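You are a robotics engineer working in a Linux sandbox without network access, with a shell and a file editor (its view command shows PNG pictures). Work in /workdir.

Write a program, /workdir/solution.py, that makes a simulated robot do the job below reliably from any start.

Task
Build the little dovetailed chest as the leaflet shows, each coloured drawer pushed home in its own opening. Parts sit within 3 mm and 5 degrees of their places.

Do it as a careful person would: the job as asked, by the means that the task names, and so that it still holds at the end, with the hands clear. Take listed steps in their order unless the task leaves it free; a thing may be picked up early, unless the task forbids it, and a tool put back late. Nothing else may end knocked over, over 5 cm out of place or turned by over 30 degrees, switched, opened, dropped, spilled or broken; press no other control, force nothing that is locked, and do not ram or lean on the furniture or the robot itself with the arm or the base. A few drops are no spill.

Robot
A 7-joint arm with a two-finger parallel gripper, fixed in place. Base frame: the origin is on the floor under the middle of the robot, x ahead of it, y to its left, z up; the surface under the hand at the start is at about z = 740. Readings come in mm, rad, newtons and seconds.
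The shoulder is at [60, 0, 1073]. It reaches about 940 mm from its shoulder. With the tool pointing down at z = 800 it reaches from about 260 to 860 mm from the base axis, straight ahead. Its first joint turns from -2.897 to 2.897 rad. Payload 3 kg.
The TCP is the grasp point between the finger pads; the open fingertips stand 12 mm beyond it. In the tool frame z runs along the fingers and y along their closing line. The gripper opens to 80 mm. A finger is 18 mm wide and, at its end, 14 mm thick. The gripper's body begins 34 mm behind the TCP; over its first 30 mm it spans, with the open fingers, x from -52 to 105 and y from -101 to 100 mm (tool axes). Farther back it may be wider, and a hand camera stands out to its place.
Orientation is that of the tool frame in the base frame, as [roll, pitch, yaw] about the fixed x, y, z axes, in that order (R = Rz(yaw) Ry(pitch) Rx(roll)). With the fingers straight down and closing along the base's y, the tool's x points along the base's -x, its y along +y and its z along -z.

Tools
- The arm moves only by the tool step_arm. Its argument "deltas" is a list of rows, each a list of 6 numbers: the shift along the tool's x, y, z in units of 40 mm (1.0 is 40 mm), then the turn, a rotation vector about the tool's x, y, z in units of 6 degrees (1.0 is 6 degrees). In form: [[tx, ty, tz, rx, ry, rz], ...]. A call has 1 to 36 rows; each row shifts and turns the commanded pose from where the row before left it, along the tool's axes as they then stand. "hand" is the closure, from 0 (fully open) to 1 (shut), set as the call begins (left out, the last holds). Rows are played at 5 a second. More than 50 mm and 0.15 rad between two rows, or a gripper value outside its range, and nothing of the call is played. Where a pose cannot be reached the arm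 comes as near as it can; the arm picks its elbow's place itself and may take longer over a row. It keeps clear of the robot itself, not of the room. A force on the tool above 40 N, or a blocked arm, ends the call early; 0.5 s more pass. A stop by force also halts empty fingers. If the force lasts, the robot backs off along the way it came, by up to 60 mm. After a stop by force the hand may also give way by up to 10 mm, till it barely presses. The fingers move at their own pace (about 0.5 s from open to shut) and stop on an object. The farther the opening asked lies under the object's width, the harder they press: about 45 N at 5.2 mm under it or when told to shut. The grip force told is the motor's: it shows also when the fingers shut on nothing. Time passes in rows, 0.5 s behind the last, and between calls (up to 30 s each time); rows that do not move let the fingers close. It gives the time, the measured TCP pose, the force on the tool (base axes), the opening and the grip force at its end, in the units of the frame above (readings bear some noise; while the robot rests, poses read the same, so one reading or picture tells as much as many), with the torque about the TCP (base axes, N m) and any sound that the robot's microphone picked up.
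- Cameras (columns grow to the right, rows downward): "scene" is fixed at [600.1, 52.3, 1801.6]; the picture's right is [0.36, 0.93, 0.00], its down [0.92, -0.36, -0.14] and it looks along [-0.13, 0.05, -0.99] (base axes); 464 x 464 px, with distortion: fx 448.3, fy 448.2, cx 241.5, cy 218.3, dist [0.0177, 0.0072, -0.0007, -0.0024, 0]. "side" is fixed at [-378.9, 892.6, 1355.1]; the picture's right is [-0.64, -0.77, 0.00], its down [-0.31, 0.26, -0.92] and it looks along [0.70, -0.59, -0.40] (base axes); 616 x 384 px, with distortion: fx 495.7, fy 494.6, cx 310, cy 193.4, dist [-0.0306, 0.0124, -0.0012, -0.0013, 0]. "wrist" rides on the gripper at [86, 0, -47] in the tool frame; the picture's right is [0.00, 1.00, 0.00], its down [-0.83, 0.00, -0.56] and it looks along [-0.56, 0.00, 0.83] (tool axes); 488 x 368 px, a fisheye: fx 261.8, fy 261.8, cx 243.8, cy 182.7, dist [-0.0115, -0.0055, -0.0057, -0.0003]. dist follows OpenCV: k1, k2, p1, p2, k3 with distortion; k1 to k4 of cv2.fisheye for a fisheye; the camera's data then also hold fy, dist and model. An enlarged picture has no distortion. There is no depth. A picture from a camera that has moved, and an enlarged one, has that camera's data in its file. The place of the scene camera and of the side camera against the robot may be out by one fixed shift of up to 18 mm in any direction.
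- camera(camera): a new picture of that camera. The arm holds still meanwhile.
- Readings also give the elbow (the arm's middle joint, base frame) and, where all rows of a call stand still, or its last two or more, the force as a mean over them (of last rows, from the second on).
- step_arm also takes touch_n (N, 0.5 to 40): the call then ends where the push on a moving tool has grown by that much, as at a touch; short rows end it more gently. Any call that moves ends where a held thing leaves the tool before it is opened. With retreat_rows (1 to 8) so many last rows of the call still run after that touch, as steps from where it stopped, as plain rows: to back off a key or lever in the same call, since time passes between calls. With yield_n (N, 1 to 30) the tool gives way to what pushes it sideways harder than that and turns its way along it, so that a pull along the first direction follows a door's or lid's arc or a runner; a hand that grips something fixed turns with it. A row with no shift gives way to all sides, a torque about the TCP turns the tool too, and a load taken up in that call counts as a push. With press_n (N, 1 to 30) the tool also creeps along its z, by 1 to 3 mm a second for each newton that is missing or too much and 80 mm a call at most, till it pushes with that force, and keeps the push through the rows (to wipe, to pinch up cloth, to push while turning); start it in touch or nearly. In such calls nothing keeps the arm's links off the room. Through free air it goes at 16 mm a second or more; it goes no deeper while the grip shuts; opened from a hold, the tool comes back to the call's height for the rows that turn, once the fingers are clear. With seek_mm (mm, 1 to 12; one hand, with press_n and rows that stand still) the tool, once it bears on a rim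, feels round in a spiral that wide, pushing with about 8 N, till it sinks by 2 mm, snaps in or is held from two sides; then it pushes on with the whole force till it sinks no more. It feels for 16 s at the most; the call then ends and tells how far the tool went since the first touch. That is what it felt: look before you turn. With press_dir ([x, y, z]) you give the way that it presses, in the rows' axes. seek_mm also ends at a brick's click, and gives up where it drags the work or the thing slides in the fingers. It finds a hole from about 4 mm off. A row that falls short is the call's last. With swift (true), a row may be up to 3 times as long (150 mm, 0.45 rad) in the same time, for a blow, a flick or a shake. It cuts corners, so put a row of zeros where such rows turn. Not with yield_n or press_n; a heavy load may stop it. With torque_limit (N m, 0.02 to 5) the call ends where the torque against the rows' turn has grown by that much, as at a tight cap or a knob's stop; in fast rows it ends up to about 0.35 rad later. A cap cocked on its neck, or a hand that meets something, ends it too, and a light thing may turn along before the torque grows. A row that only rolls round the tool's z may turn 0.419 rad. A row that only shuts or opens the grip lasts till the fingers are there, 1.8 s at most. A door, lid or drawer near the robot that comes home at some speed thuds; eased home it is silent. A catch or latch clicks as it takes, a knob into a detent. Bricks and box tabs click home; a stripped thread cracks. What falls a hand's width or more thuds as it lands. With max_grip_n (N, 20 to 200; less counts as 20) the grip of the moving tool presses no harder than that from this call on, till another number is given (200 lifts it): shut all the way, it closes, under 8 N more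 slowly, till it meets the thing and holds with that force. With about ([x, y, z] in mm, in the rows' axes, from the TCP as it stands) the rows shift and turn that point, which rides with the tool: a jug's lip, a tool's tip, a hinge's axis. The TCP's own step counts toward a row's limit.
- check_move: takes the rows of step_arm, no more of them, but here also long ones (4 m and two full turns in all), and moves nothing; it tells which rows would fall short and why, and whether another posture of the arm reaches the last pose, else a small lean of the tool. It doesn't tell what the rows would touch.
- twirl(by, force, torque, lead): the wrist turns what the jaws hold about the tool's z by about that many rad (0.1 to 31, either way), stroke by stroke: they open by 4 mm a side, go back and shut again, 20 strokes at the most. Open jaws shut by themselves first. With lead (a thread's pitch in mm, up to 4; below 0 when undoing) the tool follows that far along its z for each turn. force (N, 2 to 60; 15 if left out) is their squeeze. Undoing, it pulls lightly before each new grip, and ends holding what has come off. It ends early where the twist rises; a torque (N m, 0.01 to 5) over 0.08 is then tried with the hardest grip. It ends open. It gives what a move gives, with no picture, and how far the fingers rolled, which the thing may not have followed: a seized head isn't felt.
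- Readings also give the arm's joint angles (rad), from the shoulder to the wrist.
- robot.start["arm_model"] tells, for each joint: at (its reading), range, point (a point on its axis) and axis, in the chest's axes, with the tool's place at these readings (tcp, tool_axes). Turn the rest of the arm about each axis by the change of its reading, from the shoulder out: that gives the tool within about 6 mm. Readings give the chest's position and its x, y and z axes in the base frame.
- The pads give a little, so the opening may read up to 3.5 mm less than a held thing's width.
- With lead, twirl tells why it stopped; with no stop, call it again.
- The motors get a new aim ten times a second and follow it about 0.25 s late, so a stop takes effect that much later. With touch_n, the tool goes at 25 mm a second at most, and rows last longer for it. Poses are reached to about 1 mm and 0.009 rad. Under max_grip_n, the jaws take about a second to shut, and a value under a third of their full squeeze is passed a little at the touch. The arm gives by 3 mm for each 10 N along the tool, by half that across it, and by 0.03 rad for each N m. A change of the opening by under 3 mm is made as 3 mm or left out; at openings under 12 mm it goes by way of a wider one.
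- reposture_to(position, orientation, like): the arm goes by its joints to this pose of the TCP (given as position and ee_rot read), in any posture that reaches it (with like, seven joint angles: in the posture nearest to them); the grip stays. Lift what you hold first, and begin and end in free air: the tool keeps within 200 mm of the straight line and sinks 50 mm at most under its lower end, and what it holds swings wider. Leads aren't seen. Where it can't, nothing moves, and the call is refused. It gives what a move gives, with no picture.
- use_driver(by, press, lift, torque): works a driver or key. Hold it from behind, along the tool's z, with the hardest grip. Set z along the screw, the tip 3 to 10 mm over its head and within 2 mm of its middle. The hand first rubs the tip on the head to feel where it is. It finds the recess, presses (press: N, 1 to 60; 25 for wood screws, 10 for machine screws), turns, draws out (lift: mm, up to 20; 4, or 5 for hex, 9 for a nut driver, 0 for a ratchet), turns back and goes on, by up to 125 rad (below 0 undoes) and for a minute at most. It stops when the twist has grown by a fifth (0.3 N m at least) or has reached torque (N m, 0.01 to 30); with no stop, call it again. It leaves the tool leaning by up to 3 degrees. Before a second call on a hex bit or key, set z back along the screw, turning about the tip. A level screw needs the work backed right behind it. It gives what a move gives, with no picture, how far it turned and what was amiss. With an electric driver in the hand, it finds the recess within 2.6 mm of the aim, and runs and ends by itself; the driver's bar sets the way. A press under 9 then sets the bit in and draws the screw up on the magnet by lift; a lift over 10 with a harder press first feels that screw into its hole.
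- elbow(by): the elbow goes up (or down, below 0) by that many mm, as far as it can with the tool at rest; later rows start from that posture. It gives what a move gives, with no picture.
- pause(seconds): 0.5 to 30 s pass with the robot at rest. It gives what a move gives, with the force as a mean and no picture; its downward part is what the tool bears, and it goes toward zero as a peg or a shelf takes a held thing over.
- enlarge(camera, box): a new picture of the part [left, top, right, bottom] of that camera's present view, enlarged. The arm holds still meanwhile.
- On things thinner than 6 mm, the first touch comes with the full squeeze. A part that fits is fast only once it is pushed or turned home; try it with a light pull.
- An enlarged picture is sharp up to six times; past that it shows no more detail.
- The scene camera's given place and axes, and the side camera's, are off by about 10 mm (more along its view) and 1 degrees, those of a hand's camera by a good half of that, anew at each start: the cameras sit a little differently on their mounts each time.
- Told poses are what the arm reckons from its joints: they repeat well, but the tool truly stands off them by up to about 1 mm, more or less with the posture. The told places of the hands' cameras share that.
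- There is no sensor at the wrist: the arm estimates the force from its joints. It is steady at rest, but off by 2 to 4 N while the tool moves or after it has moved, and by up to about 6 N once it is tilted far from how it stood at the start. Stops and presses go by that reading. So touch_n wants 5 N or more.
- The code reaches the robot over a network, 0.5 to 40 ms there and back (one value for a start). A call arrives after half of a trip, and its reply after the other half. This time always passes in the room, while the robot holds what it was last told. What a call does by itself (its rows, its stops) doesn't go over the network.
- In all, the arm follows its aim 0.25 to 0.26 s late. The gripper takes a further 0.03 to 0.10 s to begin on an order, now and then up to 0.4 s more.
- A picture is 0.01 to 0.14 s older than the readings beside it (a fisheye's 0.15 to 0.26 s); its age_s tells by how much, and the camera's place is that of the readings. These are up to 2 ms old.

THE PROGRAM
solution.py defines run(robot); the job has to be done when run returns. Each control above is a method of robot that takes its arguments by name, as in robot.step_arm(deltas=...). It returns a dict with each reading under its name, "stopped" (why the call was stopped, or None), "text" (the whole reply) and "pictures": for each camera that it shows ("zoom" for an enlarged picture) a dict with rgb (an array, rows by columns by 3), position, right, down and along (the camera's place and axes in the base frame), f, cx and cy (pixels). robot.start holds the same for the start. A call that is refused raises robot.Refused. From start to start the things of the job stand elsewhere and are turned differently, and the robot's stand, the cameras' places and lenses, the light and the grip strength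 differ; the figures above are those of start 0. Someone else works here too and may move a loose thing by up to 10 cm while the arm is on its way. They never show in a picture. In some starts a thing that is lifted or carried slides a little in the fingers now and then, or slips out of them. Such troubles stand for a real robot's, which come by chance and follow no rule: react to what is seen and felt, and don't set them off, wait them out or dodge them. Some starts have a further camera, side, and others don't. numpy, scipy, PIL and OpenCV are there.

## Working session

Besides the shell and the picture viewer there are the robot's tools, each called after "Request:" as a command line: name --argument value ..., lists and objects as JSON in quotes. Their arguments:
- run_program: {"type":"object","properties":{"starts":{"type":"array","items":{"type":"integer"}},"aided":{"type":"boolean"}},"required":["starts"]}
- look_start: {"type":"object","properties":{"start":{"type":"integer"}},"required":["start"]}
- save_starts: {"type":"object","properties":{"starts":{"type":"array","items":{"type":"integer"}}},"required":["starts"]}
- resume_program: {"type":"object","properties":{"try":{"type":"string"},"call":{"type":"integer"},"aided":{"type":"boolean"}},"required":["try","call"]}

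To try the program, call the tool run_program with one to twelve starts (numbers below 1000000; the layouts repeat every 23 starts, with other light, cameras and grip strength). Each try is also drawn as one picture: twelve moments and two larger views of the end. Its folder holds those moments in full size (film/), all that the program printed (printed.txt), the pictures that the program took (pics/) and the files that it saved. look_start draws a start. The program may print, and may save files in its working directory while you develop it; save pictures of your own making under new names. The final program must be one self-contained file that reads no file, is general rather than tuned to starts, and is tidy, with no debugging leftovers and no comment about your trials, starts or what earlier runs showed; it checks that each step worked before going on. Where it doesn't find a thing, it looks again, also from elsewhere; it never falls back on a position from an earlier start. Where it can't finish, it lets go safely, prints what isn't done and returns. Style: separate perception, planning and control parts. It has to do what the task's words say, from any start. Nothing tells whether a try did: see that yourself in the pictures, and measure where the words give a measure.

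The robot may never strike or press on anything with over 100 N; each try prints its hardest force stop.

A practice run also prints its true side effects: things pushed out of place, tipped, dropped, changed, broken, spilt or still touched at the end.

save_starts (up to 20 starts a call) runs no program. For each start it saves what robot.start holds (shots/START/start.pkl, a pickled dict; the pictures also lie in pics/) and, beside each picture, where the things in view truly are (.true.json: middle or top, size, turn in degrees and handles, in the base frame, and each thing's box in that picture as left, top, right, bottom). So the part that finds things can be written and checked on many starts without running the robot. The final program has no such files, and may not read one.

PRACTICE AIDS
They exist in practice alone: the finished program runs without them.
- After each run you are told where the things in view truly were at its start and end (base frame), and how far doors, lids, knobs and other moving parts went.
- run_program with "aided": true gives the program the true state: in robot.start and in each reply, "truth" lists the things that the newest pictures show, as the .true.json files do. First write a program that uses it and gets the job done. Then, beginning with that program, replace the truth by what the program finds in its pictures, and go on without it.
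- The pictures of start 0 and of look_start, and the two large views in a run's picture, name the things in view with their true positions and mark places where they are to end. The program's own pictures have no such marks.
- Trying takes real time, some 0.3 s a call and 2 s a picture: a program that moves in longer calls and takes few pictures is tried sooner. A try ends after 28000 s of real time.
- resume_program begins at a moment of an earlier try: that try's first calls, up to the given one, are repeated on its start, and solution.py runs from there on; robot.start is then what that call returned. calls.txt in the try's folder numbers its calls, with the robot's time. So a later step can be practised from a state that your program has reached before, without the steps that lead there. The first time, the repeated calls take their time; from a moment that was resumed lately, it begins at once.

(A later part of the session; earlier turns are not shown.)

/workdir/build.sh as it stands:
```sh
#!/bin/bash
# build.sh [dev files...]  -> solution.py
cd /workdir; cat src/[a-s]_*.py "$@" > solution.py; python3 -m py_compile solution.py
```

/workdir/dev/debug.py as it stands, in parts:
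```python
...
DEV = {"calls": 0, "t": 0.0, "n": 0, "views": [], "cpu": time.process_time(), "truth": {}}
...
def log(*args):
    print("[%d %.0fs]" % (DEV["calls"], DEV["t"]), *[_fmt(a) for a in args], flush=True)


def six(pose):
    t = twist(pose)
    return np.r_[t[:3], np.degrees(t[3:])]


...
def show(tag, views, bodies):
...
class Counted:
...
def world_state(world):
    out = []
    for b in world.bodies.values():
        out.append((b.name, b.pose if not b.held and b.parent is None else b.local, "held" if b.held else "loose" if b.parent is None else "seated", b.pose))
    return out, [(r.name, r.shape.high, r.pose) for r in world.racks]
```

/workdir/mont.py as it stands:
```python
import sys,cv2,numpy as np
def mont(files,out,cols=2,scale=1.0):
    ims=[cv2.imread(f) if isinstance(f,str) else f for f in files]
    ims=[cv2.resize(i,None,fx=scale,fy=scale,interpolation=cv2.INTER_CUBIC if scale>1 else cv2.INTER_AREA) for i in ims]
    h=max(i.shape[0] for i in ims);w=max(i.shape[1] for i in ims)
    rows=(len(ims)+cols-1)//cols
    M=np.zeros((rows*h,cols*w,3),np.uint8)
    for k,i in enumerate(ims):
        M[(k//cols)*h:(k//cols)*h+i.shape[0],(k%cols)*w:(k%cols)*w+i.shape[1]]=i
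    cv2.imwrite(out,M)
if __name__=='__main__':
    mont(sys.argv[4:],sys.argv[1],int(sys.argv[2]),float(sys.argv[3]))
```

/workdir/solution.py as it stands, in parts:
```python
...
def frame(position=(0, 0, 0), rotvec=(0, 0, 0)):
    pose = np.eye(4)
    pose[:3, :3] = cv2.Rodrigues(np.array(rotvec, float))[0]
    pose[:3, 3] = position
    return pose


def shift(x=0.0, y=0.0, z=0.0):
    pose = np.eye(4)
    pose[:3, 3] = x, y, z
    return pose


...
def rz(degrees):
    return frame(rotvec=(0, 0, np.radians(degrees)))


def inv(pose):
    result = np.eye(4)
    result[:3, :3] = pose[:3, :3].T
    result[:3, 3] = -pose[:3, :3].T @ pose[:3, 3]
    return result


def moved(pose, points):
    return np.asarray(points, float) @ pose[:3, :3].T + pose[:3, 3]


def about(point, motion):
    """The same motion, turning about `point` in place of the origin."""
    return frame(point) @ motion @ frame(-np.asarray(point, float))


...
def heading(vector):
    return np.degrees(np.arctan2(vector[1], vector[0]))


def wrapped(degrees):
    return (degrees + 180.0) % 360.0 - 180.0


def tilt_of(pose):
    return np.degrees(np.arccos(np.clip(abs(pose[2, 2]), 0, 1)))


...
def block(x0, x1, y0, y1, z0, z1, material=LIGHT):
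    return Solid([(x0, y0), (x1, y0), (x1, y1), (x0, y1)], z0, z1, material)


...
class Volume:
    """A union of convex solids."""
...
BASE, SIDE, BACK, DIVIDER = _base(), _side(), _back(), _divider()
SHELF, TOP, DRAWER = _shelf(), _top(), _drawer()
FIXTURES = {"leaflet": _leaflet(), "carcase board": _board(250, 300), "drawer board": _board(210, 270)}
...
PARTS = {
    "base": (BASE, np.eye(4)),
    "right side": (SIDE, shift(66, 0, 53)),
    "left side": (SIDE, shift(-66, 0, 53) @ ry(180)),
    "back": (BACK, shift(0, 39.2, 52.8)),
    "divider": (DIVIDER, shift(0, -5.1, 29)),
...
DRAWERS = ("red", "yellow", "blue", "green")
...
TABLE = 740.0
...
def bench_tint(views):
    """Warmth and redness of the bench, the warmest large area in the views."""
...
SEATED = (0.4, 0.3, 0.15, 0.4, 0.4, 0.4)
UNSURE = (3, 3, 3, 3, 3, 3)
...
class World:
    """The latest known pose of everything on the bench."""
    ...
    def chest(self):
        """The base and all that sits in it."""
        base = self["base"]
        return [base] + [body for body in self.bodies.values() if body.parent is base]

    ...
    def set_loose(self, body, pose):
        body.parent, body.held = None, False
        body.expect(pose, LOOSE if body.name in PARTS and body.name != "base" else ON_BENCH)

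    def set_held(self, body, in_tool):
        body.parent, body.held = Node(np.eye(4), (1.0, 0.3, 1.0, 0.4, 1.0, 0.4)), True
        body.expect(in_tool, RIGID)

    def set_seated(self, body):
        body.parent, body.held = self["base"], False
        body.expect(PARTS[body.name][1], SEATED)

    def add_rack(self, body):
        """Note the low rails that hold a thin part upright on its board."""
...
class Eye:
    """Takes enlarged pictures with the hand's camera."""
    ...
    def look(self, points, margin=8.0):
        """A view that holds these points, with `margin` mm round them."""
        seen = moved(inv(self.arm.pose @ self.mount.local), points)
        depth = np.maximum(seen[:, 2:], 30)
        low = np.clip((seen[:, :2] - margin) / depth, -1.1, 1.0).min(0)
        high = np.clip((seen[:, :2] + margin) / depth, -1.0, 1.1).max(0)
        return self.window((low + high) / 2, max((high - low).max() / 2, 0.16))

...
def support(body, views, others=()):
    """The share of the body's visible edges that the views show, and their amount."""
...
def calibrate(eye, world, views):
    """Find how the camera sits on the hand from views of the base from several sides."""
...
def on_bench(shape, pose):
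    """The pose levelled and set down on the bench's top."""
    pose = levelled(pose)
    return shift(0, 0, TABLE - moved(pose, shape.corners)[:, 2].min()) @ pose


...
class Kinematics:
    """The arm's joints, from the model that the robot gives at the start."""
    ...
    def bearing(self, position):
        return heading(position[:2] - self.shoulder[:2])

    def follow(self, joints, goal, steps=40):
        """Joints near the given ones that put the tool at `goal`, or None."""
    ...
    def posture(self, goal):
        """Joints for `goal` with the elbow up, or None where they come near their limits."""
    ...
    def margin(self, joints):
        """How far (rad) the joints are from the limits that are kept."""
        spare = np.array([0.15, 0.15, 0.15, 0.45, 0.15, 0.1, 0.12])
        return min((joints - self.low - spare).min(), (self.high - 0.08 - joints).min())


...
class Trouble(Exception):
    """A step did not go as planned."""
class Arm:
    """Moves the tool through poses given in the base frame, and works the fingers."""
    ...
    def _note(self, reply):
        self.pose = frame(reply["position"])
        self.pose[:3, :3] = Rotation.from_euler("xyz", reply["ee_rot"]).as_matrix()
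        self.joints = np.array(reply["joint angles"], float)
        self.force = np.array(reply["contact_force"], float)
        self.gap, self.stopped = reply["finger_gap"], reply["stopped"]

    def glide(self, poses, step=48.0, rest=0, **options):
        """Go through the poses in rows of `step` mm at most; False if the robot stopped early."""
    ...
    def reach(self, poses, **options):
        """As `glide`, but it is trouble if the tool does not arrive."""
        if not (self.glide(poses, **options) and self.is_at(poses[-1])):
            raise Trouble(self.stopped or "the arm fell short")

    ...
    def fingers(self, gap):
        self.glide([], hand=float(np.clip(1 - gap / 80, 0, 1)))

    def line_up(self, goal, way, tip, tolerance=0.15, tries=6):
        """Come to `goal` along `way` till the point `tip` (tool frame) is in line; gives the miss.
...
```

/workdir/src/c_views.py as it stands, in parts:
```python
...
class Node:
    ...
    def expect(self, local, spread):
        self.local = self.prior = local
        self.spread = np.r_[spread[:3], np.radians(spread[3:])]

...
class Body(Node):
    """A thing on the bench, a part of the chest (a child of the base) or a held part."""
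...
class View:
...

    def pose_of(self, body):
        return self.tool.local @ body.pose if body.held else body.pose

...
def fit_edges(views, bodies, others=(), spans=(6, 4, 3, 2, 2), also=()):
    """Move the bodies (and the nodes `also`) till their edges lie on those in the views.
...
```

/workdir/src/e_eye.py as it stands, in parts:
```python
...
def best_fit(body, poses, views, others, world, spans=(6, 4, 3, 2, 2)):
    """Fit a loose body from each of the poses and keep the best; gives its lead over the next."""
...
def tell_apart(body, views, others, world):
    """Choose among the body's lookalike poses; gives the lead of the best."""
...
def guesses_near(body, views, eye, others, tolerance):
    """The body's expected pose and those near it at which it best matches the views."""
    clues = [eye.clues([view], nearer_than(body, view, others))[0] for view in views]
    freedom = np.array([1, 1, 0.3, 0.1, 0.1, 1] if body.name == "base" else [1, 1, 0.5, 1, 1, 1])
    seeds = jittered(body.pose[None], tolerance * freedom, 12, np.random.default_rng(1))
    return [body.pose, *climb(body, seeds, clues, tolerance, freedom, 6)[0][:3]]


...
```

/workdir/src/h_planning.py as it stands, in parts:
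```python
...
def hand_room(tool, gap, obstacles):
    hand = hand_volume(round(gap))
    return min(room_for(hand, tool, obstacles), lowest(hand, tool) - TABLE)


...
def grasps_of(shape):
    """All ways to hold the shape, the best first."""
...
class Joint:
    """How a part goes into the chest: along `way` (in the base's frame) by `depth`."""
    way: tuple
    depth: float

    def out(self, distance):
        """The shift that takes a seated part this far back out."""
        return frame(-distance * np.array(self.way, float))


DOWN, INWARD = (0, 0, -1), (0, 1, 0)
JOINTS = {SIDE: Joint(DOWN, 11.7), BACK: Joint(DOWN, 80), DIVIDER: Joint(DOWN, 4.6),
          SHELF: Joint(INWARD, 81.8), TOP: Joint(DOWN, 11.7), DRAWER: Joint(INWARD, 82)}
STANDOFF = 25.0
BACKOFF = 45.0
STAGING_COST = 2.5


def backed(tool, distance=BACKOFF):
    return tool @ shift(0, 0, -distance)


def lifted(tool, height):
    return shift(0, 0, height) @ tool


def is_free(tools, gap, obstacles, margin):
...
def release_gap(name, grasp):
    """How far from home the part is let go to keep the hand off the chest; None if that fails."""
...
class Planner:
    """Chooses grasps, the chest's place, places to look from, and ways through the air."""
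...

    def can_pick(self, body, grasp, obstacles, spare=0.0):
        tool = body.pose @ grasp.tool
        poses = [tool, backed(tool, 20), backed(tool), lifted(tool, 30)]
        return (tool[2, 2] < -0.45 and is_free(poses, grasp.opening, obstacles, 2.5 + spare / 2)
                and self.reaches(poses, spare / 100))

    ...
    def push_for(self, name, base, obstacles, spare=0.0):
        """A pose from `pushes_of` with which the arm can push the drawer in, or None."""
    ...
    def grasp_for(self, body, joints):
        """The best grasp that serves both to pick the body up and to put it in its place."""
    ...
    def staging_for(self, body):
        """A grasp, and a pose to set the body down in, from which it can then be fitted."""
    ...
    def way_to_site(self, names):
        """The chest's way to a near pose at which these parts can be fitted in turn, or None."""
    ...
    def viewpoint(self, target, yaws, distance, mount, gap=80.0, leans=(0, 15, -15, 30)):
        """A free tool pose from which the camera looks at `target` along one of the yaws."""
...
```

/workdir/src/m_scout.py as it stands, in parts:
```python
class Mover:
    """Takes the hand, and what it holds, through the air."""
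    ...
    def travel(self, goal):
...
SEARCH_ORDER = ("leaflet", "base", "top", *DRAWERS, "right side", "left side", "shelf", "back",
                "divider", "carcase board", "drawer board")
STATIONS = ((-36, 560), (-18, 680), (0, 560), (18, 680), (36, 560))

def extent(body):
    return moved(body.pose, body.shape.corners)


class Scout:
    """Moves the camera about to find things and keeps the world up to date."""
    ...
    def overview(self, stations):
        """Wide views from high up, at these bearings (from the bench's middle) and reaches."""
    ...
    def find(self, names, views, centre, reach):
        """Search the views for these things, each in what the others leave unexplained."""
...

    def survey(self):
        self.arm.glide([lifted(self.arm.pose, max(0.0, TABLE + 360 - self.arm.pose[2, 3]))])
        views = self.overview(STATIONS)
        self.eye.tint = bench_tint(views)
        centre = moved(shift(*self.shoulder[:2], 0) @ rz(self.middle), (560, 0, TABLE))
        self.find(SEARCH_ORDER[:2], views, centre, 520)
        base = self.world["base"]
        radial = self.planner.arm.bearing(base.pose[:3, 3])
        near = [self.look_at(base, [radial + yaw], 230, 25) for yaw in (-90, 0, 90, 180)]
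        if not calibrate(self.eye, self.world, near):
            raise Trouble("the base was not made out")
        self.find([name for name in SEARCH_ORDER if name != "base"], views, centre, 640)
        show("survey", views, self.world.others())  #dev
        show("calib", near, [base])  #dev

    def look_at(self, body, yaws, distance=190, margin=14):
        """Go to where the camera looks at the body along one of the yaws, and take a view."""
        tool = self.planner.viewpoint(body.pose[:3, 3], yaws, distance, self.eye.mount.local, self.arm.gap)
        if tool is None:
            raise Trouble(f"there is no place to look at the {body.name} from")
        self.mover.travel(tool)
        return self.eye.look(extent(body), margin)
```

View /workdir/v/a.png

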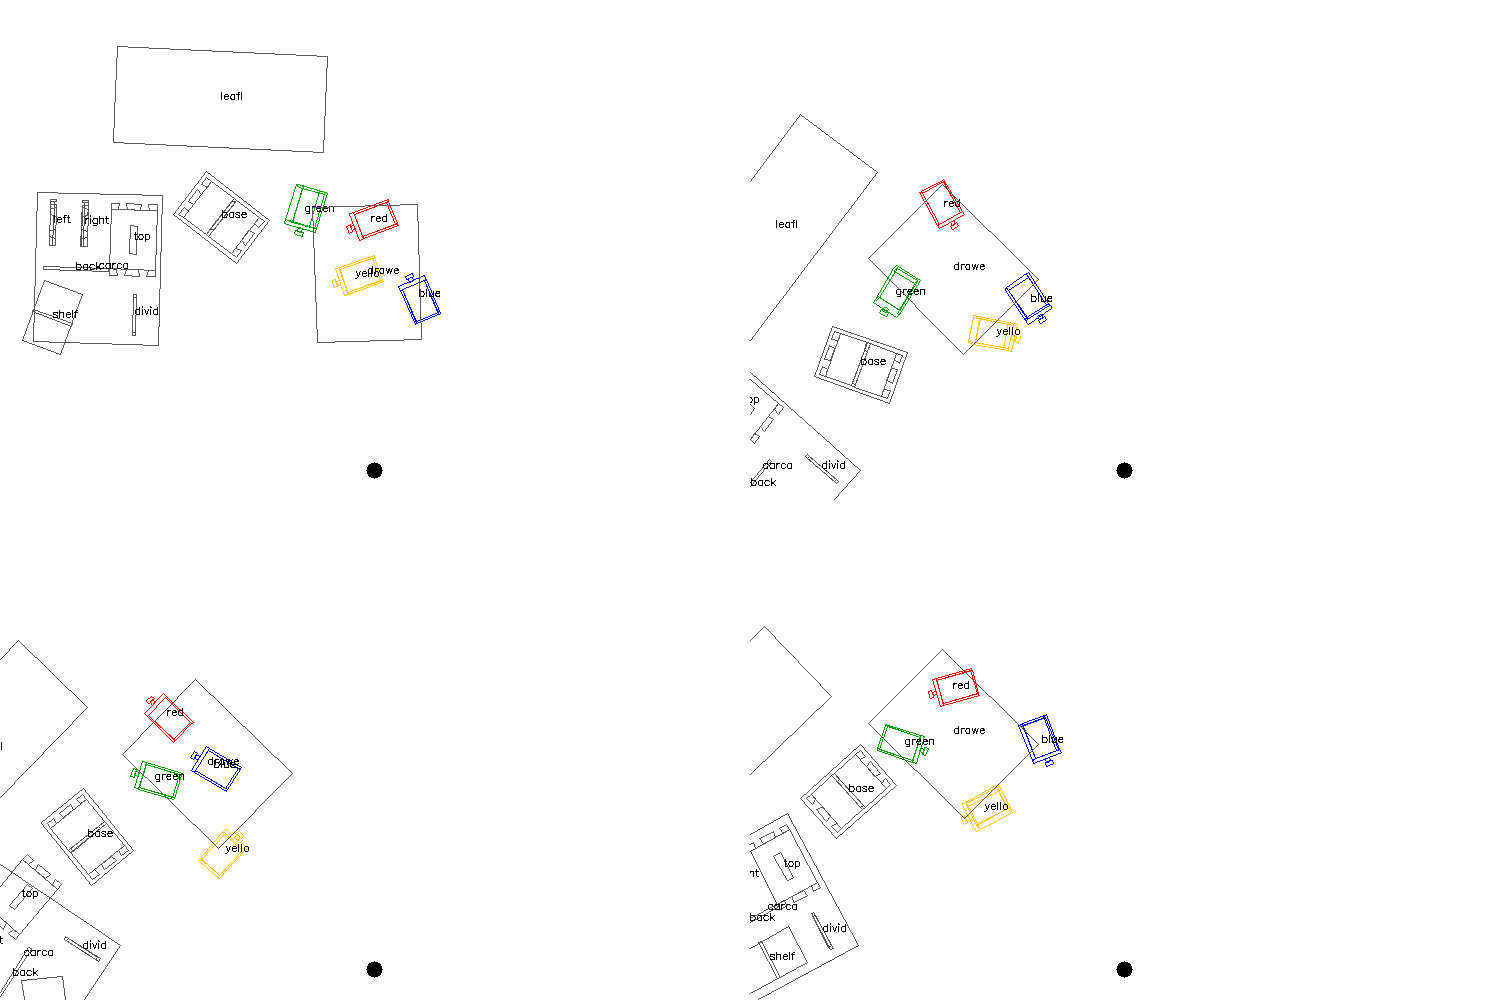

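```bash
cd /workdir && python3 - <<'E'
p='/workdir/src/m_scout.py';s=open(p).read()
a=s.index("    def survey(self):")
s=s[:a]+'''    def survey(self):
        """Find everything on the bench, and how the camera sits on the hand."""
        world = self.world
        self.arm.glide([lifted(self.arm.pose, max(0.0, TABLE + 360 - self.arm.pose[2, 3]))])
        views = self.overview(STATIONS)
        self.eye.tint = bench_tint(views)
        centre = moved(shift(*self.shoulder[:2], 0) @ rz(self.middle), (560, 0, TABLE))
        self.find(SEARCH_ORDER[:2], views, centre, 520)
        base = world["base"]
        radial = self.planner.arm.bearing(base.pose[:3, 3])
        near = [self.look_at(base, [radial + yaw], 230, 25) for yaw in (-90, 0, 90, 180)]
        if not calibrate(self.eye, world, near):
            raise Trouble("the base was not made out")
        self.find([name for name in SEARCH_ORDER if name != "base"], views, centre, 640)
        parts = [body for body in world.others(base) if body.name in PARTS]
        fit_edges(views, parts, (), (4, 3, 2, 2))
        for body in parts:
            world.set_loose(body, body.pose)
            if body.shape in (SIDE, BACK, DIVIDER):
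                world.add_rack(body)
        show("survey", views, world.others())  #dev
        show("calib", near, [base])  #dev

    def look_at(self, body, yaws, distance=190, margin=14):
        """Go to where the camera looks at the body along one of the yaws, and take a view."""
        tool = self.planner.viewpoint(body.pose[:3, 3], yaws, distance, self.eye.mount.local, self.arm.gap)
        if tool is None:
            raise Trouble(f"there is no place to look at the {body.name} from")
        self.mover.travel(tool)
        return self.eye.look(extent(body), margin)

    def easy_first(self, body, yaws):
        """The yaws in the order of how little the wrist has to turn for them."""
        radial = self.planner.arm.bearing(body.pose[:3, 3])
        present = -np.degrees(self.arm.joints[6])
        return sorted(yaws, key=lambda yaw: abs(wrapped(yaw - radial - 45) + 45 - present))

    def locate(self, body):
        """Look closely at a loose body and correct its pose; gives the views."""
        broad = heading(body.pose[:, 0 if body.shape in (SIDE, DIVIDER, SHELF) else 1])
        views = []
        for facing in ((0,), (180,)) if body.shape is SIDE else ((0, 180),):
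            yaws = [broad + way + slant for way in facing for slant in (25, -25, 50, -50)]
            views.append(self.look_at(body, self.easy_first(body, yaws)))
            others = self.world.others(body)
            best_fit(body, guesses_near(body, views, self.eye, others, 5), views, others, self.world)
            lead = tell_apart(body, views, others, self.world)
            log("locate", body.name, support(body, views[-1:], others), lead, six(body.pose))  #dev
            show("locate " + body.name, views[-1:], [body])  #dev
            if support(body, views[-1:], others) < SEEN:
                raise Trouble(f"the {body.name} is not where it was")
        return views
'''
s=s.replace("STATIONS = (","SEEN = 0.5\nSTATIONS = (")
open(p,'w').write(s)

p='/workdir/src/h_planning.py';s=open(p).read()
s=s.replace('''    """How a part goes into the chest: along `way` (in the base's frame) by `depth`."""
    way: tuple
    depth: float
''','''    """How a part goes into the chest: along `way` (in the base's frame) by `depth`.

    `tips` are the ends of its leading edge, from the middle of the seated part.
    """
    way: tuple
    depth: float
    tips: tuple
''')
a=s.index("JOINTS = {");b=s.index("STANDOFF = ")
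s=s[:a]+'''JOINTS = {
    SIDE: Joint(DOWN, 11.7, ((0, -22, -51.7), (0, 22, -51.7))),
    BACK: Joint(DOWN, 80.0, ((-62, 0, -39.8), (62, 0, -39.8))),
    DIVIDER: Joint(DOWN, 4.6, ((0, -35, -20.6), (0, 35, -20.6))),
    SHELF: Joint(INWARD, 81.8, ((-62, 40.9, -18.3), (62, 40.9, -18.3))),
    TOP: Joint(DOWN, 11.7, ((-66, 0, -17.5), (66, 0, -17.5))),
    DRAWER: Joint(INWARD, 82.0, ((-28, 48, -18), (28, 48, 18))),
}
# The parts to the left and to the right between which a part goes.
NEIGHBOURS = {
    "back": ("left side", "right side"), "shelf": ("left side", "right side"),
    "top": ("left side", "right side"), "red": ("left side", "divider"),
    "yellow": ("divider", "right side"), "blue": ("left side", "shelf"), "green": ("shelf", "right side"),
}
'''+s[b:]
s=s.replace('''def backed(tool''','''def seat_of(name, world):
    """A part's place in the base's frame, allowing for the play of its neighbours."""
    shape, seat = PARTS[name]
    if name not in NEIGHBOURS:
        return seat
    joint = JOINTS[shape]
    mouths = moved(joint.out(joint.depth), seat[:3, 3] + joint.tips)
    left, right = (moved(world[other].local @ inv(PARTS[other][1]), mouth) - mouth
                   for other, mouth in zip(NEIGHBOURS[name], mouths))
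    x, y, _ = (left + right) / 2
    if joint.way == INWARD:
        return shift(x) @ seat
    turn = np.degrees((right - left)[1] / (mouths[1] - mouths[0])[0])
    return shift(x, y) @ about(seat[:3, 3], rz(turn)) @ seat


def backed(tool''')
open(p,'w').write(s)

p='/workdir/src/c_views.py';s=open(p).read()
s=s.replace('''    def pose_of(self, body):''','''    def told(self, pose):
        """A tool pose as the arm would report it near the place of this view."""
        return self.tool.prior @ inv(self.tool.local) @ pose

    def pose_of(self, body):''')
open(p,'w').write(s)
E
cat > src/p_job.py <<'E'


# ======================================================================================
# The job
# ======================================================================================

NEAR = 3.0
PROBE = 2.6
PUSH_PROBE = 7.0
HOPS = [(0, 0)] + [(radius * np.cos(angle), radius * np.sin(angle))
                   for radius, count in ((0.5, 4), (0.9, 8))
                   for angle in np.arange(count) * 2 * np.pi / count]


class Builder:
    """Fits the parts one by one, looking before and after each step."""

    def __init__(self, robot):
        self.arm, self.world = Arm(robot), World()
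        self.planner = Planner(Kinematics(robot.start), self.world)
        self.eye = Eye(robot, self.arm)
        self.mover = Mover(self.arm, self.planner)
        self.scout = Scout(robot, self.mover, self.eye, self.world)

    # ---------------------------------------------------------------- picking and placing

    def grip(self, body, grasp, view):
        """Close the fingers on the body from the place of the view."""
        tool = view.told(body.pose @ grasp.tool)
        self.arm.reach([backed(tool, 24)], step=24)
        self.arm.reach([tool], step=6, touch_n=10)
        self.arm.fingers(0)
        log("grip", body.name, self.arm.gap, self.arm.force, six(inv(tool) @ self.arm.pose))  #dev
        if not grasp.width - 4.5 < self.arm.gap < grasp.width + 1.5:
            self.let_go(grasp)
            raise Trouble(f"the fingers missed the {body.name}")

    def let_go(self, grasp):
        self.arm.fingers(grasp.opening)
        self.arm.glide([backed(self.arm.pose)], step=15, rest=2)

    def pick(self, body, grasp, views):
        self.arm.fingers(grasp.opening)
        self.mover.travel(backed(body.pose @ grasp.tool))
        view, others = self.eye.look(extent(body)), self.world.others(body)
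        before = body.pose  #dev
        fit_edges([*views, view], [body], others)
        log("hover", body.name, support(body, [view], others), six(inv(before) @ body.pose), six(inv(view.tool.prior) @ view.tool.local))  #dev
        show("hover " + body.name, [view], [body])  #dev
        if support(body, [view], others) < SEEN:
            raise Trouble(f"the {body.name} is not where it was")
        self.grip(body, grasp, view)
        self.world.set_held(body, inv(grasp.tool))
        self.arm.reach([lifted(self.arm.pose, 30)], step=10)

    def set_down(self, body, grasp, pose):
        """Stand the held body on the bench."""
        self.mover.travel(lifted(pose @ inv(body.pose), STANDOFF))
        view = self.eye.look(moved(self.arm.pose @ body.pose, body.shape.corners))
        fit_edges([view], [body], self.world.others())
        log("set down", support(body, [view]), six(body.parent.local))  #dev
        tool = pose @ inv(body.pose)
        self.arm.reach([lifted(tool, 5)], step=10)
        self.arm.glide([lifted(tool, -1.5)], step=2, rest=1)
        self.world.set_loose(body, self.arm.pose @ body.pose)
        self.let_go(grasp)

    # ---------------------------------------------------------------- inserting

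    def watch_chest(self, view, spans=(6, 4, 3, 2, 2)):
        """Correct the poses of the chest and of the held part by a view."""
        world, load = self.world, self.world.load
        bodies = world.chest + ([load] if load else [])
        world.set_loose(world["base"], on_bench(BASE, world["base"].pose))
        fit_edges([view], bodies, world.others(*bodies), spans)
        log("watch", *[(b.name, support(b, [view], bodies)) for b in bodies], "base", six(world["base"].pose), "grip", six(load.parent.local) if load else "")  #dev
        show("watch", [view], bodies)  #dev

    def aim(self, body):
        """Look at the held part and the chest; gives the part's place and the view."""
        shape, seat = PARTS[body.name]
        joint, base = JOINTS[shape], self.world["base"]
        mouth = moved(base.pose @ joint.out(joint.depth), seat[:3, 3] + joint.tips)
        view = self.eye.look(np.vstack([mouth, moved(self.arm.pose @ body.pose, shape.corners)]), 15)
        self.watch_chest(view)
        return view

    def tool_for(self, body, view, out, aside=(0, 0, 0)):
        """The tool pose that holds the part `out` mm from home, and so far aside."""
        place = frame(aside) @ JOINTS[body.shape].out(out) @ seat_of(body.name, self.world)
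        return view.told(self.world["base"].pose @ place @ inv(body.pose))

    def offset(self, body, view):
        """Where the held part's leading tips are, from their places, in the base's frame."""
        seat = seat_of(body.name, self.world)
        tips = moved(inv(seat), seat[:3, 3] + JOINTS[body.shape].tips)
        return moved(inv(self.world["base"].pose) @ view.pose_of(body), tips) - moved(seat, tips)

    def enter(self, body):
        """Bring the held part's leading edge into its joint."""
        arm, joint, seat = self.arm, JOINTS[body.shape], PARTS[body.name][1]
        view = self.aim(body)
        for hop in HOPS:
            way = self.world["base"].pose[:3, :3] @ joint.way
            tips = moved(body.pose @ inv(seat), seat[:3, 3] + joint.tips)
            aside = (*hop, 0) if joint.way == DOWN else (hop[0], 0, hop[1])
            for _ in range(4):
                goal = self.tool_for(body, view, joint.depth + NEAR, aside)
                arm.reach([frame(-4 * way) @ goal, frame(-2 * way) @ goal, goal], step=10)
                miss = arm.line_up(goal, way, tips)
                view = self.aim(body)
                error = self.offset(body, view) - aside + (joint.depth + NEAR) * np.array(joint.way)
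                log("lined", hop, miss, error.ravel())  #dev
                if abs(error * (1 - abs(np.array(joint.way)))).max() < 0.22:
                    break
            probe = PROBE if joint.way == DOWN else PUSH_PROBE
            start = arm.pose
            goal = frame((NEAR + probe - (error @ joint.way).mean()) * way) @ start
            arm.glide([goal], step=2.0, rest=2)
            short = (goal - arm.pose)[:3, 3] @ way
            view = self.aim(body)
            left = -(self.offset(body, view) @ joint.way).min()
            log("probe", short, arm.force, "left", left - joint.depth, self.offset(body, view).ravel())  #dev
            if left < joint.depth - probe / 2:
                return view
            arm.glide([start], step=4.0)
        raise Trouble(f"the {body.name} does not go in")

    def slide_home(self, body, view, short):
        """Move the entered part on till it is `short` mm from home."""
        arm, joint = self.arm, JOINTS[body.shape]
        for _ in range(8):
            left = -(self.offset(body, view) @ joint.way).mean() - short
            log("slide", left, self.offset(body, view).ravel(), arm.force)  #dev
            if left < 0.5:
                return
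            arm.glide([self.tool_for(body, view, short + max(left - 40, -0.8))], step=4.0, rest=2, touch_n=12)
            view = self.aim(body)
        raise Trouble(f"the {body.name} does not go home")

    def insert(self, body, grasp):
        joint, short = JOINTS[body.shape], release_gap(body.name, grasp)
        seat = self.world["base"].pose @ joint.out(joint.depth + STANDOFF) @ PARTS[body.name][1]
        self.mover.travel(seat @ inv(body.pose))
        self.slide_home(body, self.enter(body), short)
        self.world.set_seated(body)
        body.expect(joint.out(short) @ body.local, UNSURE)
        self.let_go(grasp)
        self.inspect(body)

    def inspect(self, body):
        """Look at a part that sits in the chest; gives how far its worst corner is from its place."""
        body.expect(body.local, UNSURE)
        view = self.eye.look(np.vstack([extent(part) for part in self.world.chest]), 5)
        self.watch_chest(view)
        log("inspect", body.name, *[(b.name, six(inv(PARTS[b.name][1]) @ b.local)) for b in self.world.chest[1:]])  #dev
        error = np.linalg.norm(moved(body.local, body.shape.corners) - moved(PARTS[body.name][1], body.shape.corners), axis=1).max()
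        body.expect(body.local, SEATED)
        return error

    def push_home(self, body):
        """Push a drawer in by its knob."""
        world, arm = self.world, self.arm
        base, seat = world["base"], PARTS[body.name][1]
        tool = self.planner.push_for(body.name, base.pose, world.others(*world.chest))
        if tool is None:
            raise Trouble(f"the {body.name} drawer cannot be reached")
        out = seat[1, 3] - body.local[1, 3]
        arm.fingers(0)
        self.mover.travel(base.pose @ shift(0, -out - 10, 0) @ tool)
        self.inspect(body)
        arm.glide([base.pose @ shift(0, 1.5, 0) @ tool], step=4.0, rest=1, touch_n=15)
        log("pushed", arm.force, six(inv(base.pose @ tool) @ arm.pose))  #dev
        arm.glide([base.pose @ shift(0, -25, 0) @ tool, base.pose @ shift(0, -45, 30) @ tool], step=20, rest=2)
        body.local = seat
        self.inspect(body)

    # ---------------------------------------------------------------- moving the chest

    def move_chest(self, way):
        """Slide the chest along the bench by a part that sits in it."""
        world, planner, arm = self.world, self.planner, self.arm
        base = world["base"]
        while way:
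            handle = world["top"] if world["top"].parent is base else world.chest[1]
            obstacles = world.others(*world.chest)
            best, count = None, 0
            for grasp in grasps_of(handle.shape):
                if count == len(way) or grasp.cost > 2:
                    break
                if planner.can_pick(handle, grasp, world.others(handle)):
                    tools = [pose @ handle.local @ grasp.tool for pose in way]
                    reached = planner.run_length(tools, grasp.opening, obstacles)
                    best, count = (grasp, reached) if reached > count else (best, count)
            log("move chest", len(way), count)  #dev
            if count < min(2, len(way)):
                raise Trouble("the chest cannot be moved")
            arm.fingers(best.opening)
            self.mover.travel(backed(handle.pose @ best.tool))
            view = self.eye.look(np.vstack([extent(part) for part in world.chest]), 5)
            self.watch_chest(view)
            self.grip(handle, best, view)
            hold = inv(base.pose) @ arm.pose
            arm.glide([lifted(pose @ hold, 0.8) for pose in way[:count]], rest=1)
            log("moved", arm.force, arm.joints)  #dev
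            world.set_loose(base, on_bench(BASE, arm.pose @ inv(hold)))
            self.let_go(best)
            self.inspect(handle)
            way = way[count - 1:] if count < len(way) else []

    # ---------------------------------------------------------------- the steps

    def fit(self, name):
        body = self.world[name]
        views = self.scout.locate(body)
        grasp = self.planner.grasp_for(body, self.arm.joints)
        if grasp is None:
            grasp, pose = self.planner.staging_for(body)
            if grasp is None:
                raise Trouble(f"the {name} cannot be gripped")
            self.pick(body, grasp, views)
            self.set_down(body, grasp, pose)
            return self.fit(name)
        log("grasp", name, grasp.cost, grasp.tool[:3, 3], tilt_of(grasp.tool))  #dev
        self.pick(body, grasp, views)
        self.insert(body, grasp)
        if name in DRAWERS:
            self.push_home(body)

    def name_sides(self):
        """The sides are alike; which is the right one follows from the way up that it stands."""
        sides = [self.world["right side"], self.world["left side"]]
        for side in sides:
            self.scout.locate(side)
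        sides.sort(key=lambda side: -side.pose[2, 2])
        for side, name in zip(sides, ("right side", "left side")):
            side.name, self.world.bodies[name] = name, side

    def build(self):
        world = self.world
        if not world.bodies:
            self.scout.survey()
            self.name_sides()
        while True:
            checkpoint(self)  #dev
            todo = [name for name in PARTS if world[name] not in world.chest]
            if not todo:
                break
            if len(world.chest) == 2:
                way = self.planner.way_to_site(todo)
                log("site", way and six(way[-1]))  #dev
                if way:
                    self.move_chest(way)
                    checkpoint(self)  #dev
            self.fit(todo[0])


def run(robot):
    Builder(robot).build()
E
python3 - <<'E'
p='/workdir/src/h_planning.py';s=open(p).read()
s=s.replace('''    def can_pick(self''','''    def run_length(self, tools, gap, obstacles):
        """Through how many of these poses the hand can go in one stroke."""
        joints = self.arm.posture(tools[0])
        for count, tool in enumerate(tools):
            joints = None if joints is None else self.arm.follow(joints, tool)
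            if joints is None or self.arm.margin(joints) <= 0 or hand_room(tool, gap, obstacles) < 6:
                return count
        return len(tools)

    def can_pick(self''')
open(p,'w').write(s)
E
cat >> dev/debug.py <<'E'


def checkpoint(builder):
    w = builder.world
    st = {"bodies": [(b.name, b.local, b.prior, b.spread, b.held, None if b.parent is None else "base" if not b.held else b.parent.local) for b in w.bodies.values()],
          "racks": [(r.shape.low, r.shape.high, r.pose) for r in w.racks], "mount": (builder.eye.mount.local, builder.eye.mount.prior), "tint": builder.eye.tint,
          "start": DEV["start"], "calls": DEV["calls"]}
    log("checkpoint", [b.name for b in w.chest])
    pickle.dump(st, open("ck%03d.pkl" % DEV["calls"], "wb"))


def restore(builder, st):
    w = builder.world
    for name, local, prior, spread, held, parent in st["bodies"]:
        b = w.bodies[name] = Body(name, PARTS[name][0] if name in PARTS else FIXTURES[name], local)
        b.prior, b.spread, b.held = prior, spread, held
    for name, local, prior, spread, held, parent in st["bodies"]:
        if held:
            w.set_held(w[name], local); w[name].parent.local = parent
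        elif parent is not None:
            w[name].parent = w["base"]
    for lo, hi, pose in st["racks"]:
        w.racks.append(Body("rack", Volume([block(lo[0], hi[0], lo[1], hi[1], lo[2], hi[2])]), pose))
    builder.eye.mount.local, builder.eye.mount.prior = st["mount"]
    builder.eye.tint = st["tint"]


RESUME = None
SCRIPT = None


def run(robot):
    robot = Counted(robot)
    st = pickle.loads(zlib.decompress(base64.b64decode(RESUME))) if RESUME else None
    now = robot.start
    if st:
        DEV["calls"] = st["calls"]; robot.start = st["start"]
    first = robot.start
    DEV["start"] = {k: v for k, v in first.items() if k != "pictures"}
    DEV["start"]["pictures"] = {n: {**p, "rgb": np.zeros_like(p["rgb"])} for n, p in first["pictures"].items()}
    b = Builder(robot)
    if st:
        restore(b, st); b.arm._note(now); b.arm.at_rest = False
    try:
        SCRIPT(b) if SCRIPT else b.build()
    except Exception:
        print(traceback.format_exc()[-1500:])
    log("cpu", time.process_time() - DEV["cpu"])
    pickle.dump((DEV["views"], world_state(b.world), b.eye.mount.prior), open("views.pkl", "wb"))
E
cat > resume.sh <<'E'
#!/bin/bash
# resume.sh runs/NNN_startS CALL [script.py] -> solution.py that resumes from that checkpoint
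cd /workdir; python3 - "$1" "$2" > dev/_resume.py <<'P'
import sys,zlib,base64
print("RESUME = %r"%base64.b64encode(zlib.compress(open("%s/ck%03d.pkl"%(sys.argv[1],int(sys.argv[2])),"rb").read())).decode())
P
./build.sh dev/debug.py dev/_resume.py $3
E
chmod +x resume.sh; ./build.sh dev/debug.py
```

```text
(no output)
```

Request:
run_program --starts '[0]'

```text
start 0: the program ran to its end; ended at 528 s after 470 calls; force stops 0; side effects: chest side a is still touched; picture: runs/015_start0/film.png
truly, at the start (base frame, mm): chest base middle [590.0, 64.0, 753.0], turned 150.0 degrees; chest side middle [592.0, 469.0, 803.0], turned 76.0 degrees; chest side middle [576.0, 407.0, 803.0], turned -104.0 degrees; chest back panel middle [491.0, 444.0, 791.0], turned -104.0 degrees; chest divider middle [376.0, 349.0, 772.0], turned -104.0 degrees; chest shelf middle [386.0, 478.0, 772.0], turned 25.0 degrees; chest top middle [564.0, 293.0, 768.0], turned -90.0 degrees; red brad drawer middle [617.0, -244.0, 769.0], turned 167.0 degrees; yellow brad drawer middle [449.0, -117.0, 769.0], turned 22.0 degrees; blue brad drawer middle [463.0, -297.0, 766.0], turned -112.0 degrees; green brad drawer middle [601.0, -120.0, 769.0], turned -175.0 degrees; drawer board middle [499.0, -184.0, 745.0], turned -100.0 degrees; carcase board middle [482.0, 400.0, 751.0], turned -104.0 degrees; chest leaflet middle [827.0, 134.0, 873.0], turned -88.0 degrees
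truly, at the end (base frame, mm): chest base middle [560.0, 99.0, 753.0], turned 16.0 degrees; chest side middle [497.0, 76.0, 818.0], turned -164.0 degrees; chest side middle [623.0, 117.0, 806.0], turned 16.0 degrees; chest back panel middle [491.0, 444.0, 791.0], turned -104.0 degrees; chest divider middle [376.0, 349.0, 772.0], turned -104.0 degrees; chest shelf middle [386.0, 478.0, 772.0], turned 25.0 degrees; chest top middle [564.0, 293.0, 768.0], turned -90.0 degrees; red brad drawer middle [617.0, -244.0, 769.0], turned 167.0 degrees; yellow brad drawer middle [449.0, -117.0, 769.0], turned 22.0 degrees; blue brad drawer middle [463.0, -297.0, 766.0], turned -112.0 degrees; green brad drawer middle [601.0, -120.0, 769.0], turned -175.0 degrees; drawer board middle [499.0, -184.0, 745.0], turned -100.0 degrees; chest leaflet middle [827.0, 134.0, 873.0], turned -88.0 degrees; carcase board middle [482.0, 400.0, 751.0], turned -104.0 degrees; lorry chassis middle [535.0, 27.0, 417.0], turned -90.0 degrees

[427 488s] watch (base 0.52) (right side 0.32) (left side 0.86) base [560.43  95.08 753.5    0.23   0.06  16.86] grip [ 0.72 -0.34 -0.81 -0.1   0.01 -0.6 ]
[427 488s] lined (-0.00 -0.90) 0.70 [-0.07  0.35  0.57 -0.02  0.35  0.5 ]
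[436 497s] watch (base 0.53) (right side 0.40) (left side 0.86) base [560.63  95.21 753.5    0.24   0.03  16.84] grip [ 0.74 -0.34 -0.82 -0.09  0.01 -0.6 ]
[436 497s] lined (-0.00 -0.90) 0.79 [0.54 0.21 0.52 0.57 0.21 0.45]
[442 502s] watch (base 0.53) (right side 0.37) (left side 0.86) base [560.36  95.16 753.53   0.18   0.02  16.82] grip [ 0.7  -0.34 -0.83 -0.09 -0.02 -0.6 ]
[442 502s] lined (-0.00 -0.90) 0.09 [ 0.36  0.11 -0.57  0.37  0.11 -0.53]
[451 511s] watch (base 0.50) (right side 0.39) (left side 0.86) base [560.37  95.19 753.51   0.36   0.02  16.94] grip [ 0.71 -0.34 -0.84 -0.09 -0.03 -0.6 ]
[451 511s] lined (-0.00 -0.90) 0.87 [-0.39 -0.12 -0.24 -0.28 -0.12 -0.1 ]
[453 513s] watch (base 0.53) (right side 0.33) (left side 0.86) base [560.64  94.98 753.66   0.25   0.06  16.78] grip [ 0.76 -0.34 -0.83 -0.12  0.02 -0.6 ]
[453 513s] probe 2.63 [-1.1  0.5  4.8] left -0.21 [-0.09 -1.04 11.48 -0.02 -1.04 11.49]
[459 518s] watch (base 0.52) (right side 0.36) (left side 0.85) base [560.5   95.03 753.55   0.17   0.02  16.72] grip [ 0.75 -0.34 -0.84 -0.09  0.02 -0.59]
[459 518s] lined (0.64 -0.64) 0.07 [ 0.23 -0.05  0.12  0.25 -0.05  0.18]
[467 525s] watch (base 0.51) (right side 0.35) (left side 0.86) base [560.34  95.04 753.25   0.27   0.02  16.83] grip [ 0.75 -0.34 -0.84 -0.1   0.03 -0.6 ]
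[467 525s] lined (0.64 -0.64) 0.04 [-0.05  0.12 -0.1   0.06  0.12 -0.12]
[469 527s] watch (base 0.51) (right side 0.35) (left side 0.85) base [560.4   95.25 753.41   0.3   -0.    16.81] grip [ 0.75 -0.34 -0.84 -0.1   0.03 -0.6 ]
[469 527s] probe 2.89 [-0.1 -0.7  3.9] left 0.21 [ 0.55 -0.96 11.91  0.65 -0.96 11.78]
Traceback (most recent call last):
  File "solution.py", line 2009, in run
    SCRIPT(b) if SCRIPT else b.build()
                             ~~~~~~~^^
  File "solution.py", line 1873, in build
    self.fit(todo[0])
    ~~~~~~~~^^^^^^^^^
  File "solution.py", line 1844, in fit
    self.insert(body, grasp)
    ~~~~~~~~~~~^^^^^^^^^^^^^
  File "solution.py", line 1763, in insert
    self.slide_home(body, self.enter(body), short)
                          ~~~~~~~~~~^^^^^^
  File "solution.py", line 1745, in enter
    raise Trouble(f"the {body.name} does not go in")
<run_path>.Trouble: the left side does not go in

[470 528s] cpu 54.84
```

```bash
cd /workdir/runs/015_start0 && grep -v "find " printed.txt | head -75 | cut -c1-190; ls | head -30
```

```text
[19 38s] calib view 0.86 [592.02  59.65 747.78]
[19 38s] calib view 0.95 [593.52  66.04 747.82]
[19 38s] calib view 0.89 [587.17  67.47 747.55]
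[19 38s] calib view 0.92 [586.01  61.01 748.26]
[19 38s] calibrated 0.91 79.28 [-0.25 -2.39 -6.41 -0.44 -0.43 -0.26] [589.69  63.48 752.84  -0.11  -0.02 150.21]
[21 70s] locate right side 0.77 64.19 [ 577.13  405.97  802.79    0.19   -0.1  -103.61]
[23 75s] locate right side 0.84 70.61 [ 576.86  406.07  802.73    0.17   -0.11 -103.67]
[25 77s] locate left side 0.79 82.54 [592.65 468.58 802.74 141.43 111.21   0.51]
[27 80s] locate left side 0.76 92.35 [592.41 468.65 802.52 141.36 111.19   0.38]
[27 80s] checkpoint (base)
[29 82s] locate right side 0.77 60.13 [ 576.8   407.05  802.94    0.18   -0.18 -103.5 ]
[31 87s] locate right side 0.84 68.18 [ 576.72  406.67  802.68    0.17   -0.15 -103.66]
[31 87s] grasp right side 0.00 [ 0.  0. 26.] 0.00
[34 91s] hover right side 0.82 [-0.17 -0.07  0.08 -0.04 -0.02  0.04] [ 0.04  0.26  0.18  0.    0.01 -0.  ]
[37 94s] grip right side 12.00 [ 0.2  1.6 -0.1] [-0.    0.54  0.63  0.01  0.25 -0.33]
[40 102s] watch (base 0.93) (right side 0.73) base [590.06  63.91 753.51  -0.05   0.12 150.23] grip [-0.46 -0.28  0.05 -0.19 -0.14 -0.4 ]
[49 110s] watch (base 0.86) (right side 0.75) base [590.17  63.67 753.56  -0.06   0.14 150.2 ] grip [-0.66 -0.35  0.2   0.02  0.06 -0.39]
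[49 110s] lined (0 0) 0.46 [-0.19  0.23  0.12 -0.18  0.23  0.02]
[55 116s] watch (base 0.87) (right side 0.77) base [590.11  63.73 753.53  -0.03   0.17 150.18] grip [-0.87 -0.35  0.37  0.04  0.28 -0.4 ]
[55 116s] lined (0 0) 0.06 [ 0.1   0.13 -0.6   0.08  0.13 -0.56]
[57 118s] watch (base 0.79) (right side 0.76) base [590.08  63.64 753.6    0.1    0.1  150.18] grip [-0.9  -0.33  0.38 -0.01  0.24 -0.43]
[57 118s] probe 0.12 [-0.8  0.9 -0.7] left -2.68 [ 0.01 -0.07  8.99 -0.02 -0.07  9.02]
[57 118s] slide 9.01 [ 0.01 -0.07  8.99 -0.02 -0.07  9.02] [-0.8  0.9 -0.7]
[59 119s] watch (base 0.77) (right side 0.80) base [590.02  63.73 753.44   0.13   0.   150.36] grip [-1.08 -0.29 -0.05 -0.06 -0.46 -0.47]
[59 119s] slide -0.52 [-0.24 -1.25 -0.3  -0.17 -1.26 -0.75] [-0.9  0.5 -1. ]
[62 121s] watch (base 0.85) (right side 0.85) base [590.02  63.73 753.3   -0.02   0.05 150.49] grip 
[62 121s] inspect right side (right side [ 0.03 -0.65 -0.39 -0.52 -0.14 -0.03])
[62 121s] checkpoint (base right side)
[62 121s] site [560.02  93.73 753.3   -0.04  -0.    15.49]
[62 121s] move chest 29 29
[65 130s] watch (base 0.84) (right side 0.84) base [590.19  63.6  753.31  -0.12   0.09 150.44] grip 
[68 133s] grip right side 12.00 [0.1 1.5 0. ] [ 0.95  0.25  0.52 -0.08  0.01 -0.13]
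[69 140s] moved [-0.2  1.2  0.9] [ 0.66  0.51 -0.45  2.12  0.36  0.59  1.26]
[72 142s] watch (base 0.38) (right side 0.43) base [560.08  94.45 753.41   0.3   -0.19  16.13] grip 
[72 142s] inspect right side (right side [-0.03 -1.07 -0.23 -0.18  0.25 -0.29])
[72 142s] checkpoint (base right side)
[74 147s] locate left side 0.82 95.29 [592.87 467.82 802.52 141.51 111.24   0.16]
[76 151s] locate left side 0.87 109.64 [592.77 467.81 802.51 141.49 111.25   0.13]
[76 151s] grasp left side 0.00 [  0.  -0. -26.] 0.00
[79 154s] hover left side 0.80 [ 0.03 -0.1  -0.15  0.04  0.01  0.  ] [-0.1  -0.05  0.24  0.01 -0.02 -0.01]
[82 157s] grip left side 12.00 [-0.2 -0.4  0.4] [-0.17  0.33  0.39  0.39  0.11  0.41]
[85 164s] watch (base 0.65) (right side 0.24) (left side 0.72) base [560.33  95.27 753.75   0.06   0.04  16.63] grip [-0.16 -0.34  0.24  0.11  0.2  -0.31]
[94 173s] watch (base 0.52) (right side 0.38) (left side 0.85) base [560.41  94.94 753.64   0.22   0.01  16.78] grip [ 0.64 -0.36 -0.52 -0.09 -0.26 -0.59]
[94 173s] lined (0 0) 0.31 [-0.17  0.1   1.08 -0.18  0.1   1.41]
[96 175s] watch (base 0.50) (right side 0.27) (left side 0.86) base [560.63  95.19 753.33   0.25   0.02  16.81] grip [ 0.68 -0.35 -0.7  -0.17 -0.22 -0.59]
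[96 175s] probe 2.14 [-2.2  1.4  8.4] left 0.07 [-0.12 -0.29 11.77 -0.02 -0.29 11.74]
[106 185s] watch (base 0.54) (right side 0.32) (left side 0.84) base [560.36  95.02 753.59   0.19   0.02  16.75] grip [ 0.72 -0.37 -0.69 -0.07 -0.12 -0.59]
[106 185s] lined (0.50 0.00) 0.57 [ 0.57 -0.68 -0.92  0.53 -0.68 -1.17]
[115 194s] watch (base 0.52) (right side 0.34) (left side 0.86) base [560.39  95.07 753.51   0.21   0.04  16.75] grip [ 0.66 -0.33 -0.68 -0.1  -0.11 -0.6 ]
[115 194s] lined (0.50 0.00) 0.63 [-0.86  0.03 -0.29 -0.91  0.03 -0.28]
[124 202s] watch (base 0.53) (right side 0.34) (left side 0.86) base [560.61  95.12 753.46   0.18   0.03  16.76] grip [ 0.65 -0.35 -0.68 -0.07 -0.11 -0.59]
[124 202s] lined (0.50 0.00) 0.25 [ 0.39 -0.12 -0.29  0.37 -0.12  0.05]
[133 211s] watch (base 0.54) (right side 0.31) (left side 0.86) base [560.33  95.09 753.45   0.13   0.07  16.74] grip [ 0.69 -0.34 -0.69 -0.09 -0.11 -0.6 ]
[133 211s] lined (0.50 0.00) 0.27 [-0.11 -0.05 -0.49  0.24 -0.05 -0.42]
[135 213s] watch (base 0.52) (right side 0.27) (left side 0.86) base [560.43  95.1  753.51   0.15   0.03  16.74] grip [ 0.63 -0.34 -0.72 -0.14 -0.11 -0.59]
[135 213s] probe 2.54 [-0.5 -1.   4.8] left -0.02 [ 0.54  0.03 11.63  0.89  0.03 11.68]
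[145 222s] watch (base 0.54) (right side 0.28) (left side 0.87) base [560.59  95.   753.47   0.09   0.03  16.62] grip [ 0.7  -0.36 -0.71 -0.09 -0.04 -0.6 ]
[145 222s] lined (0.00 0.50) 0.22 [0.08 0.13 0.13 0.03 0.13 0.21]
[147 224s] watch (base 0.55) (right side 0.20) (left side 0.85) base [560.31  94.82 753.61   0.09   0.03  16.64] grip [ 0.63 -0.33 -0.7  -0.17 -0.01 -0.6 ]
[147 224s] probe 2.57 [-0.6 -0.1  5.2] left -0.18 [ 0.12  0.79 11.51  0.08  0.79 11.52]
[157 233s] watch (base 0.55) (right side 0.14) (left side 0.86) base [560.62  94.94 753.6   -0.03  -0.02  16.63] grip [ 0.64 -0.33 -0.7  -0.1  -0.01 -0.61]
[157 233s] lined (-0.50 0.00) 0.23 [-0.25  0.04  1.12 -0.4   0.04  1.38]
[166 242s] watch (base 0.54) (right side 0.20) (left side 0.86) base [560.35  94.95 753.53   0.07   0.07  16.66] grip [ 0.66 -0.34 -0.71 -0.09 -0.01 -0.6 ]
[166 242s] lined (-0.50 0.00) 0.52 [ 0.14 -0.27  0.04  0.34 -0.27 -0.1 ]
[169 244s] watch (base 0.53) (right side 0.33) (left side 0.85) base [560.65  95.11 753.53   0.15   0.03  16.8 ] grip [ 0.65 -0.34 -0.7  -0.09 -0.01 -0.61]
[169 244s] lined (-0.50 0.00) 0.14 [-0.21  0.16 -0.2  -0.31  0.16 -0.18]
[178 253s] watch (base 0.55) (right side 0.28) (left side 0.85) base [560.49  95.1  753.59   0.04  -0.    16.73] grip [ 0.66 -0.34 -0.71 -0.09 -0.01 -0.61]
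[178 253s] lined (-0.50 0.00) 1.41 [-0.26  0.36  0.29 -0.42  0.36  0.45]
[180 254s] watch (base 0.55) (right side 0.24) (left side 0.86) base [560.46  95.06 753.67   0.08   0.02  16.65] grip [ 0.68 -0.33 -0.75 -0.18  0.   -0.6 ]
[180 254s] probe 2.47 [-2.1  1.4  8.8] left -0.15 [-0.45  0.41 11.44 -0.57  0.41 11.55]
[190 264s] watch (base 0.53) (right side 0.28) (left side 0.86) base [560.4   94.99 753.5    0.14   0.07  16.75] grip [ 0.7  -0.34 -0.76 -0.1  -0.01 -0.6 ]
[190 264s] lined (-0.00 -0.50) 0.76 [-0.66 -0.15 -0.54 -0.49 -0.15 -0.35]
[199 273s] watch (base 0.54) (right side 0.31) (left side 0.87) base [560.38  94.99 753.58   0.1    0.04  16.66] grip [ 0.7  -0.34 -0.75 -0.08  0.   -0.6 ]
[199 273s] lined (-0.00 -0.50) 0.23 [ 0.45 -0.21  0.18  0.25 -0.21  0.19]
[208 282s] watch (base 0.55) (right side 0.30) (left side 0.86) base [560.49  95.09 753.47   0.03  -0.02  16.72] grip [ 0.7  -0.34 -0.74 -0.08  0.02 -0.6 ]
calls.txt
ck027.pkl
ck062.pkl
ck072.pkl
film
film.png
o019_calib.jpg
o019_survey.jpg
o021_locate_right_side.jpg
o023_locate_right_side.jpg
o025_locate_left_side.jpg
o027_locate_left_side.jpg
o029_locate_right_side.jpg
o031_locate_right_side.jpg
o034_hover_right_side.jpg
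o040_watch.jpg
o049_watch.jpg
o055_watch.jpg
o057_watch.jpg
o059_watch.jpg
o062_watch.jpg
o065_watch.jpg
o072_watch.jpg
o074_locate_left_side.jpg
o076_locate_left_side.jpg
o079_hover_left_side.jpg
o085_watch.jpg
o094_watch.jpg
o096_watch.jpg
o106_watch.jpg
```

```bash
cd /workdir/runs/015_start0 && python3 /workdir/mont.py /workdir/v/a.png 3 0.6 o055*.jpg o059*.jpg o062*.jpg o072*.jpg o085*.jpg o094*.jpg
```

```text
(no output)
```

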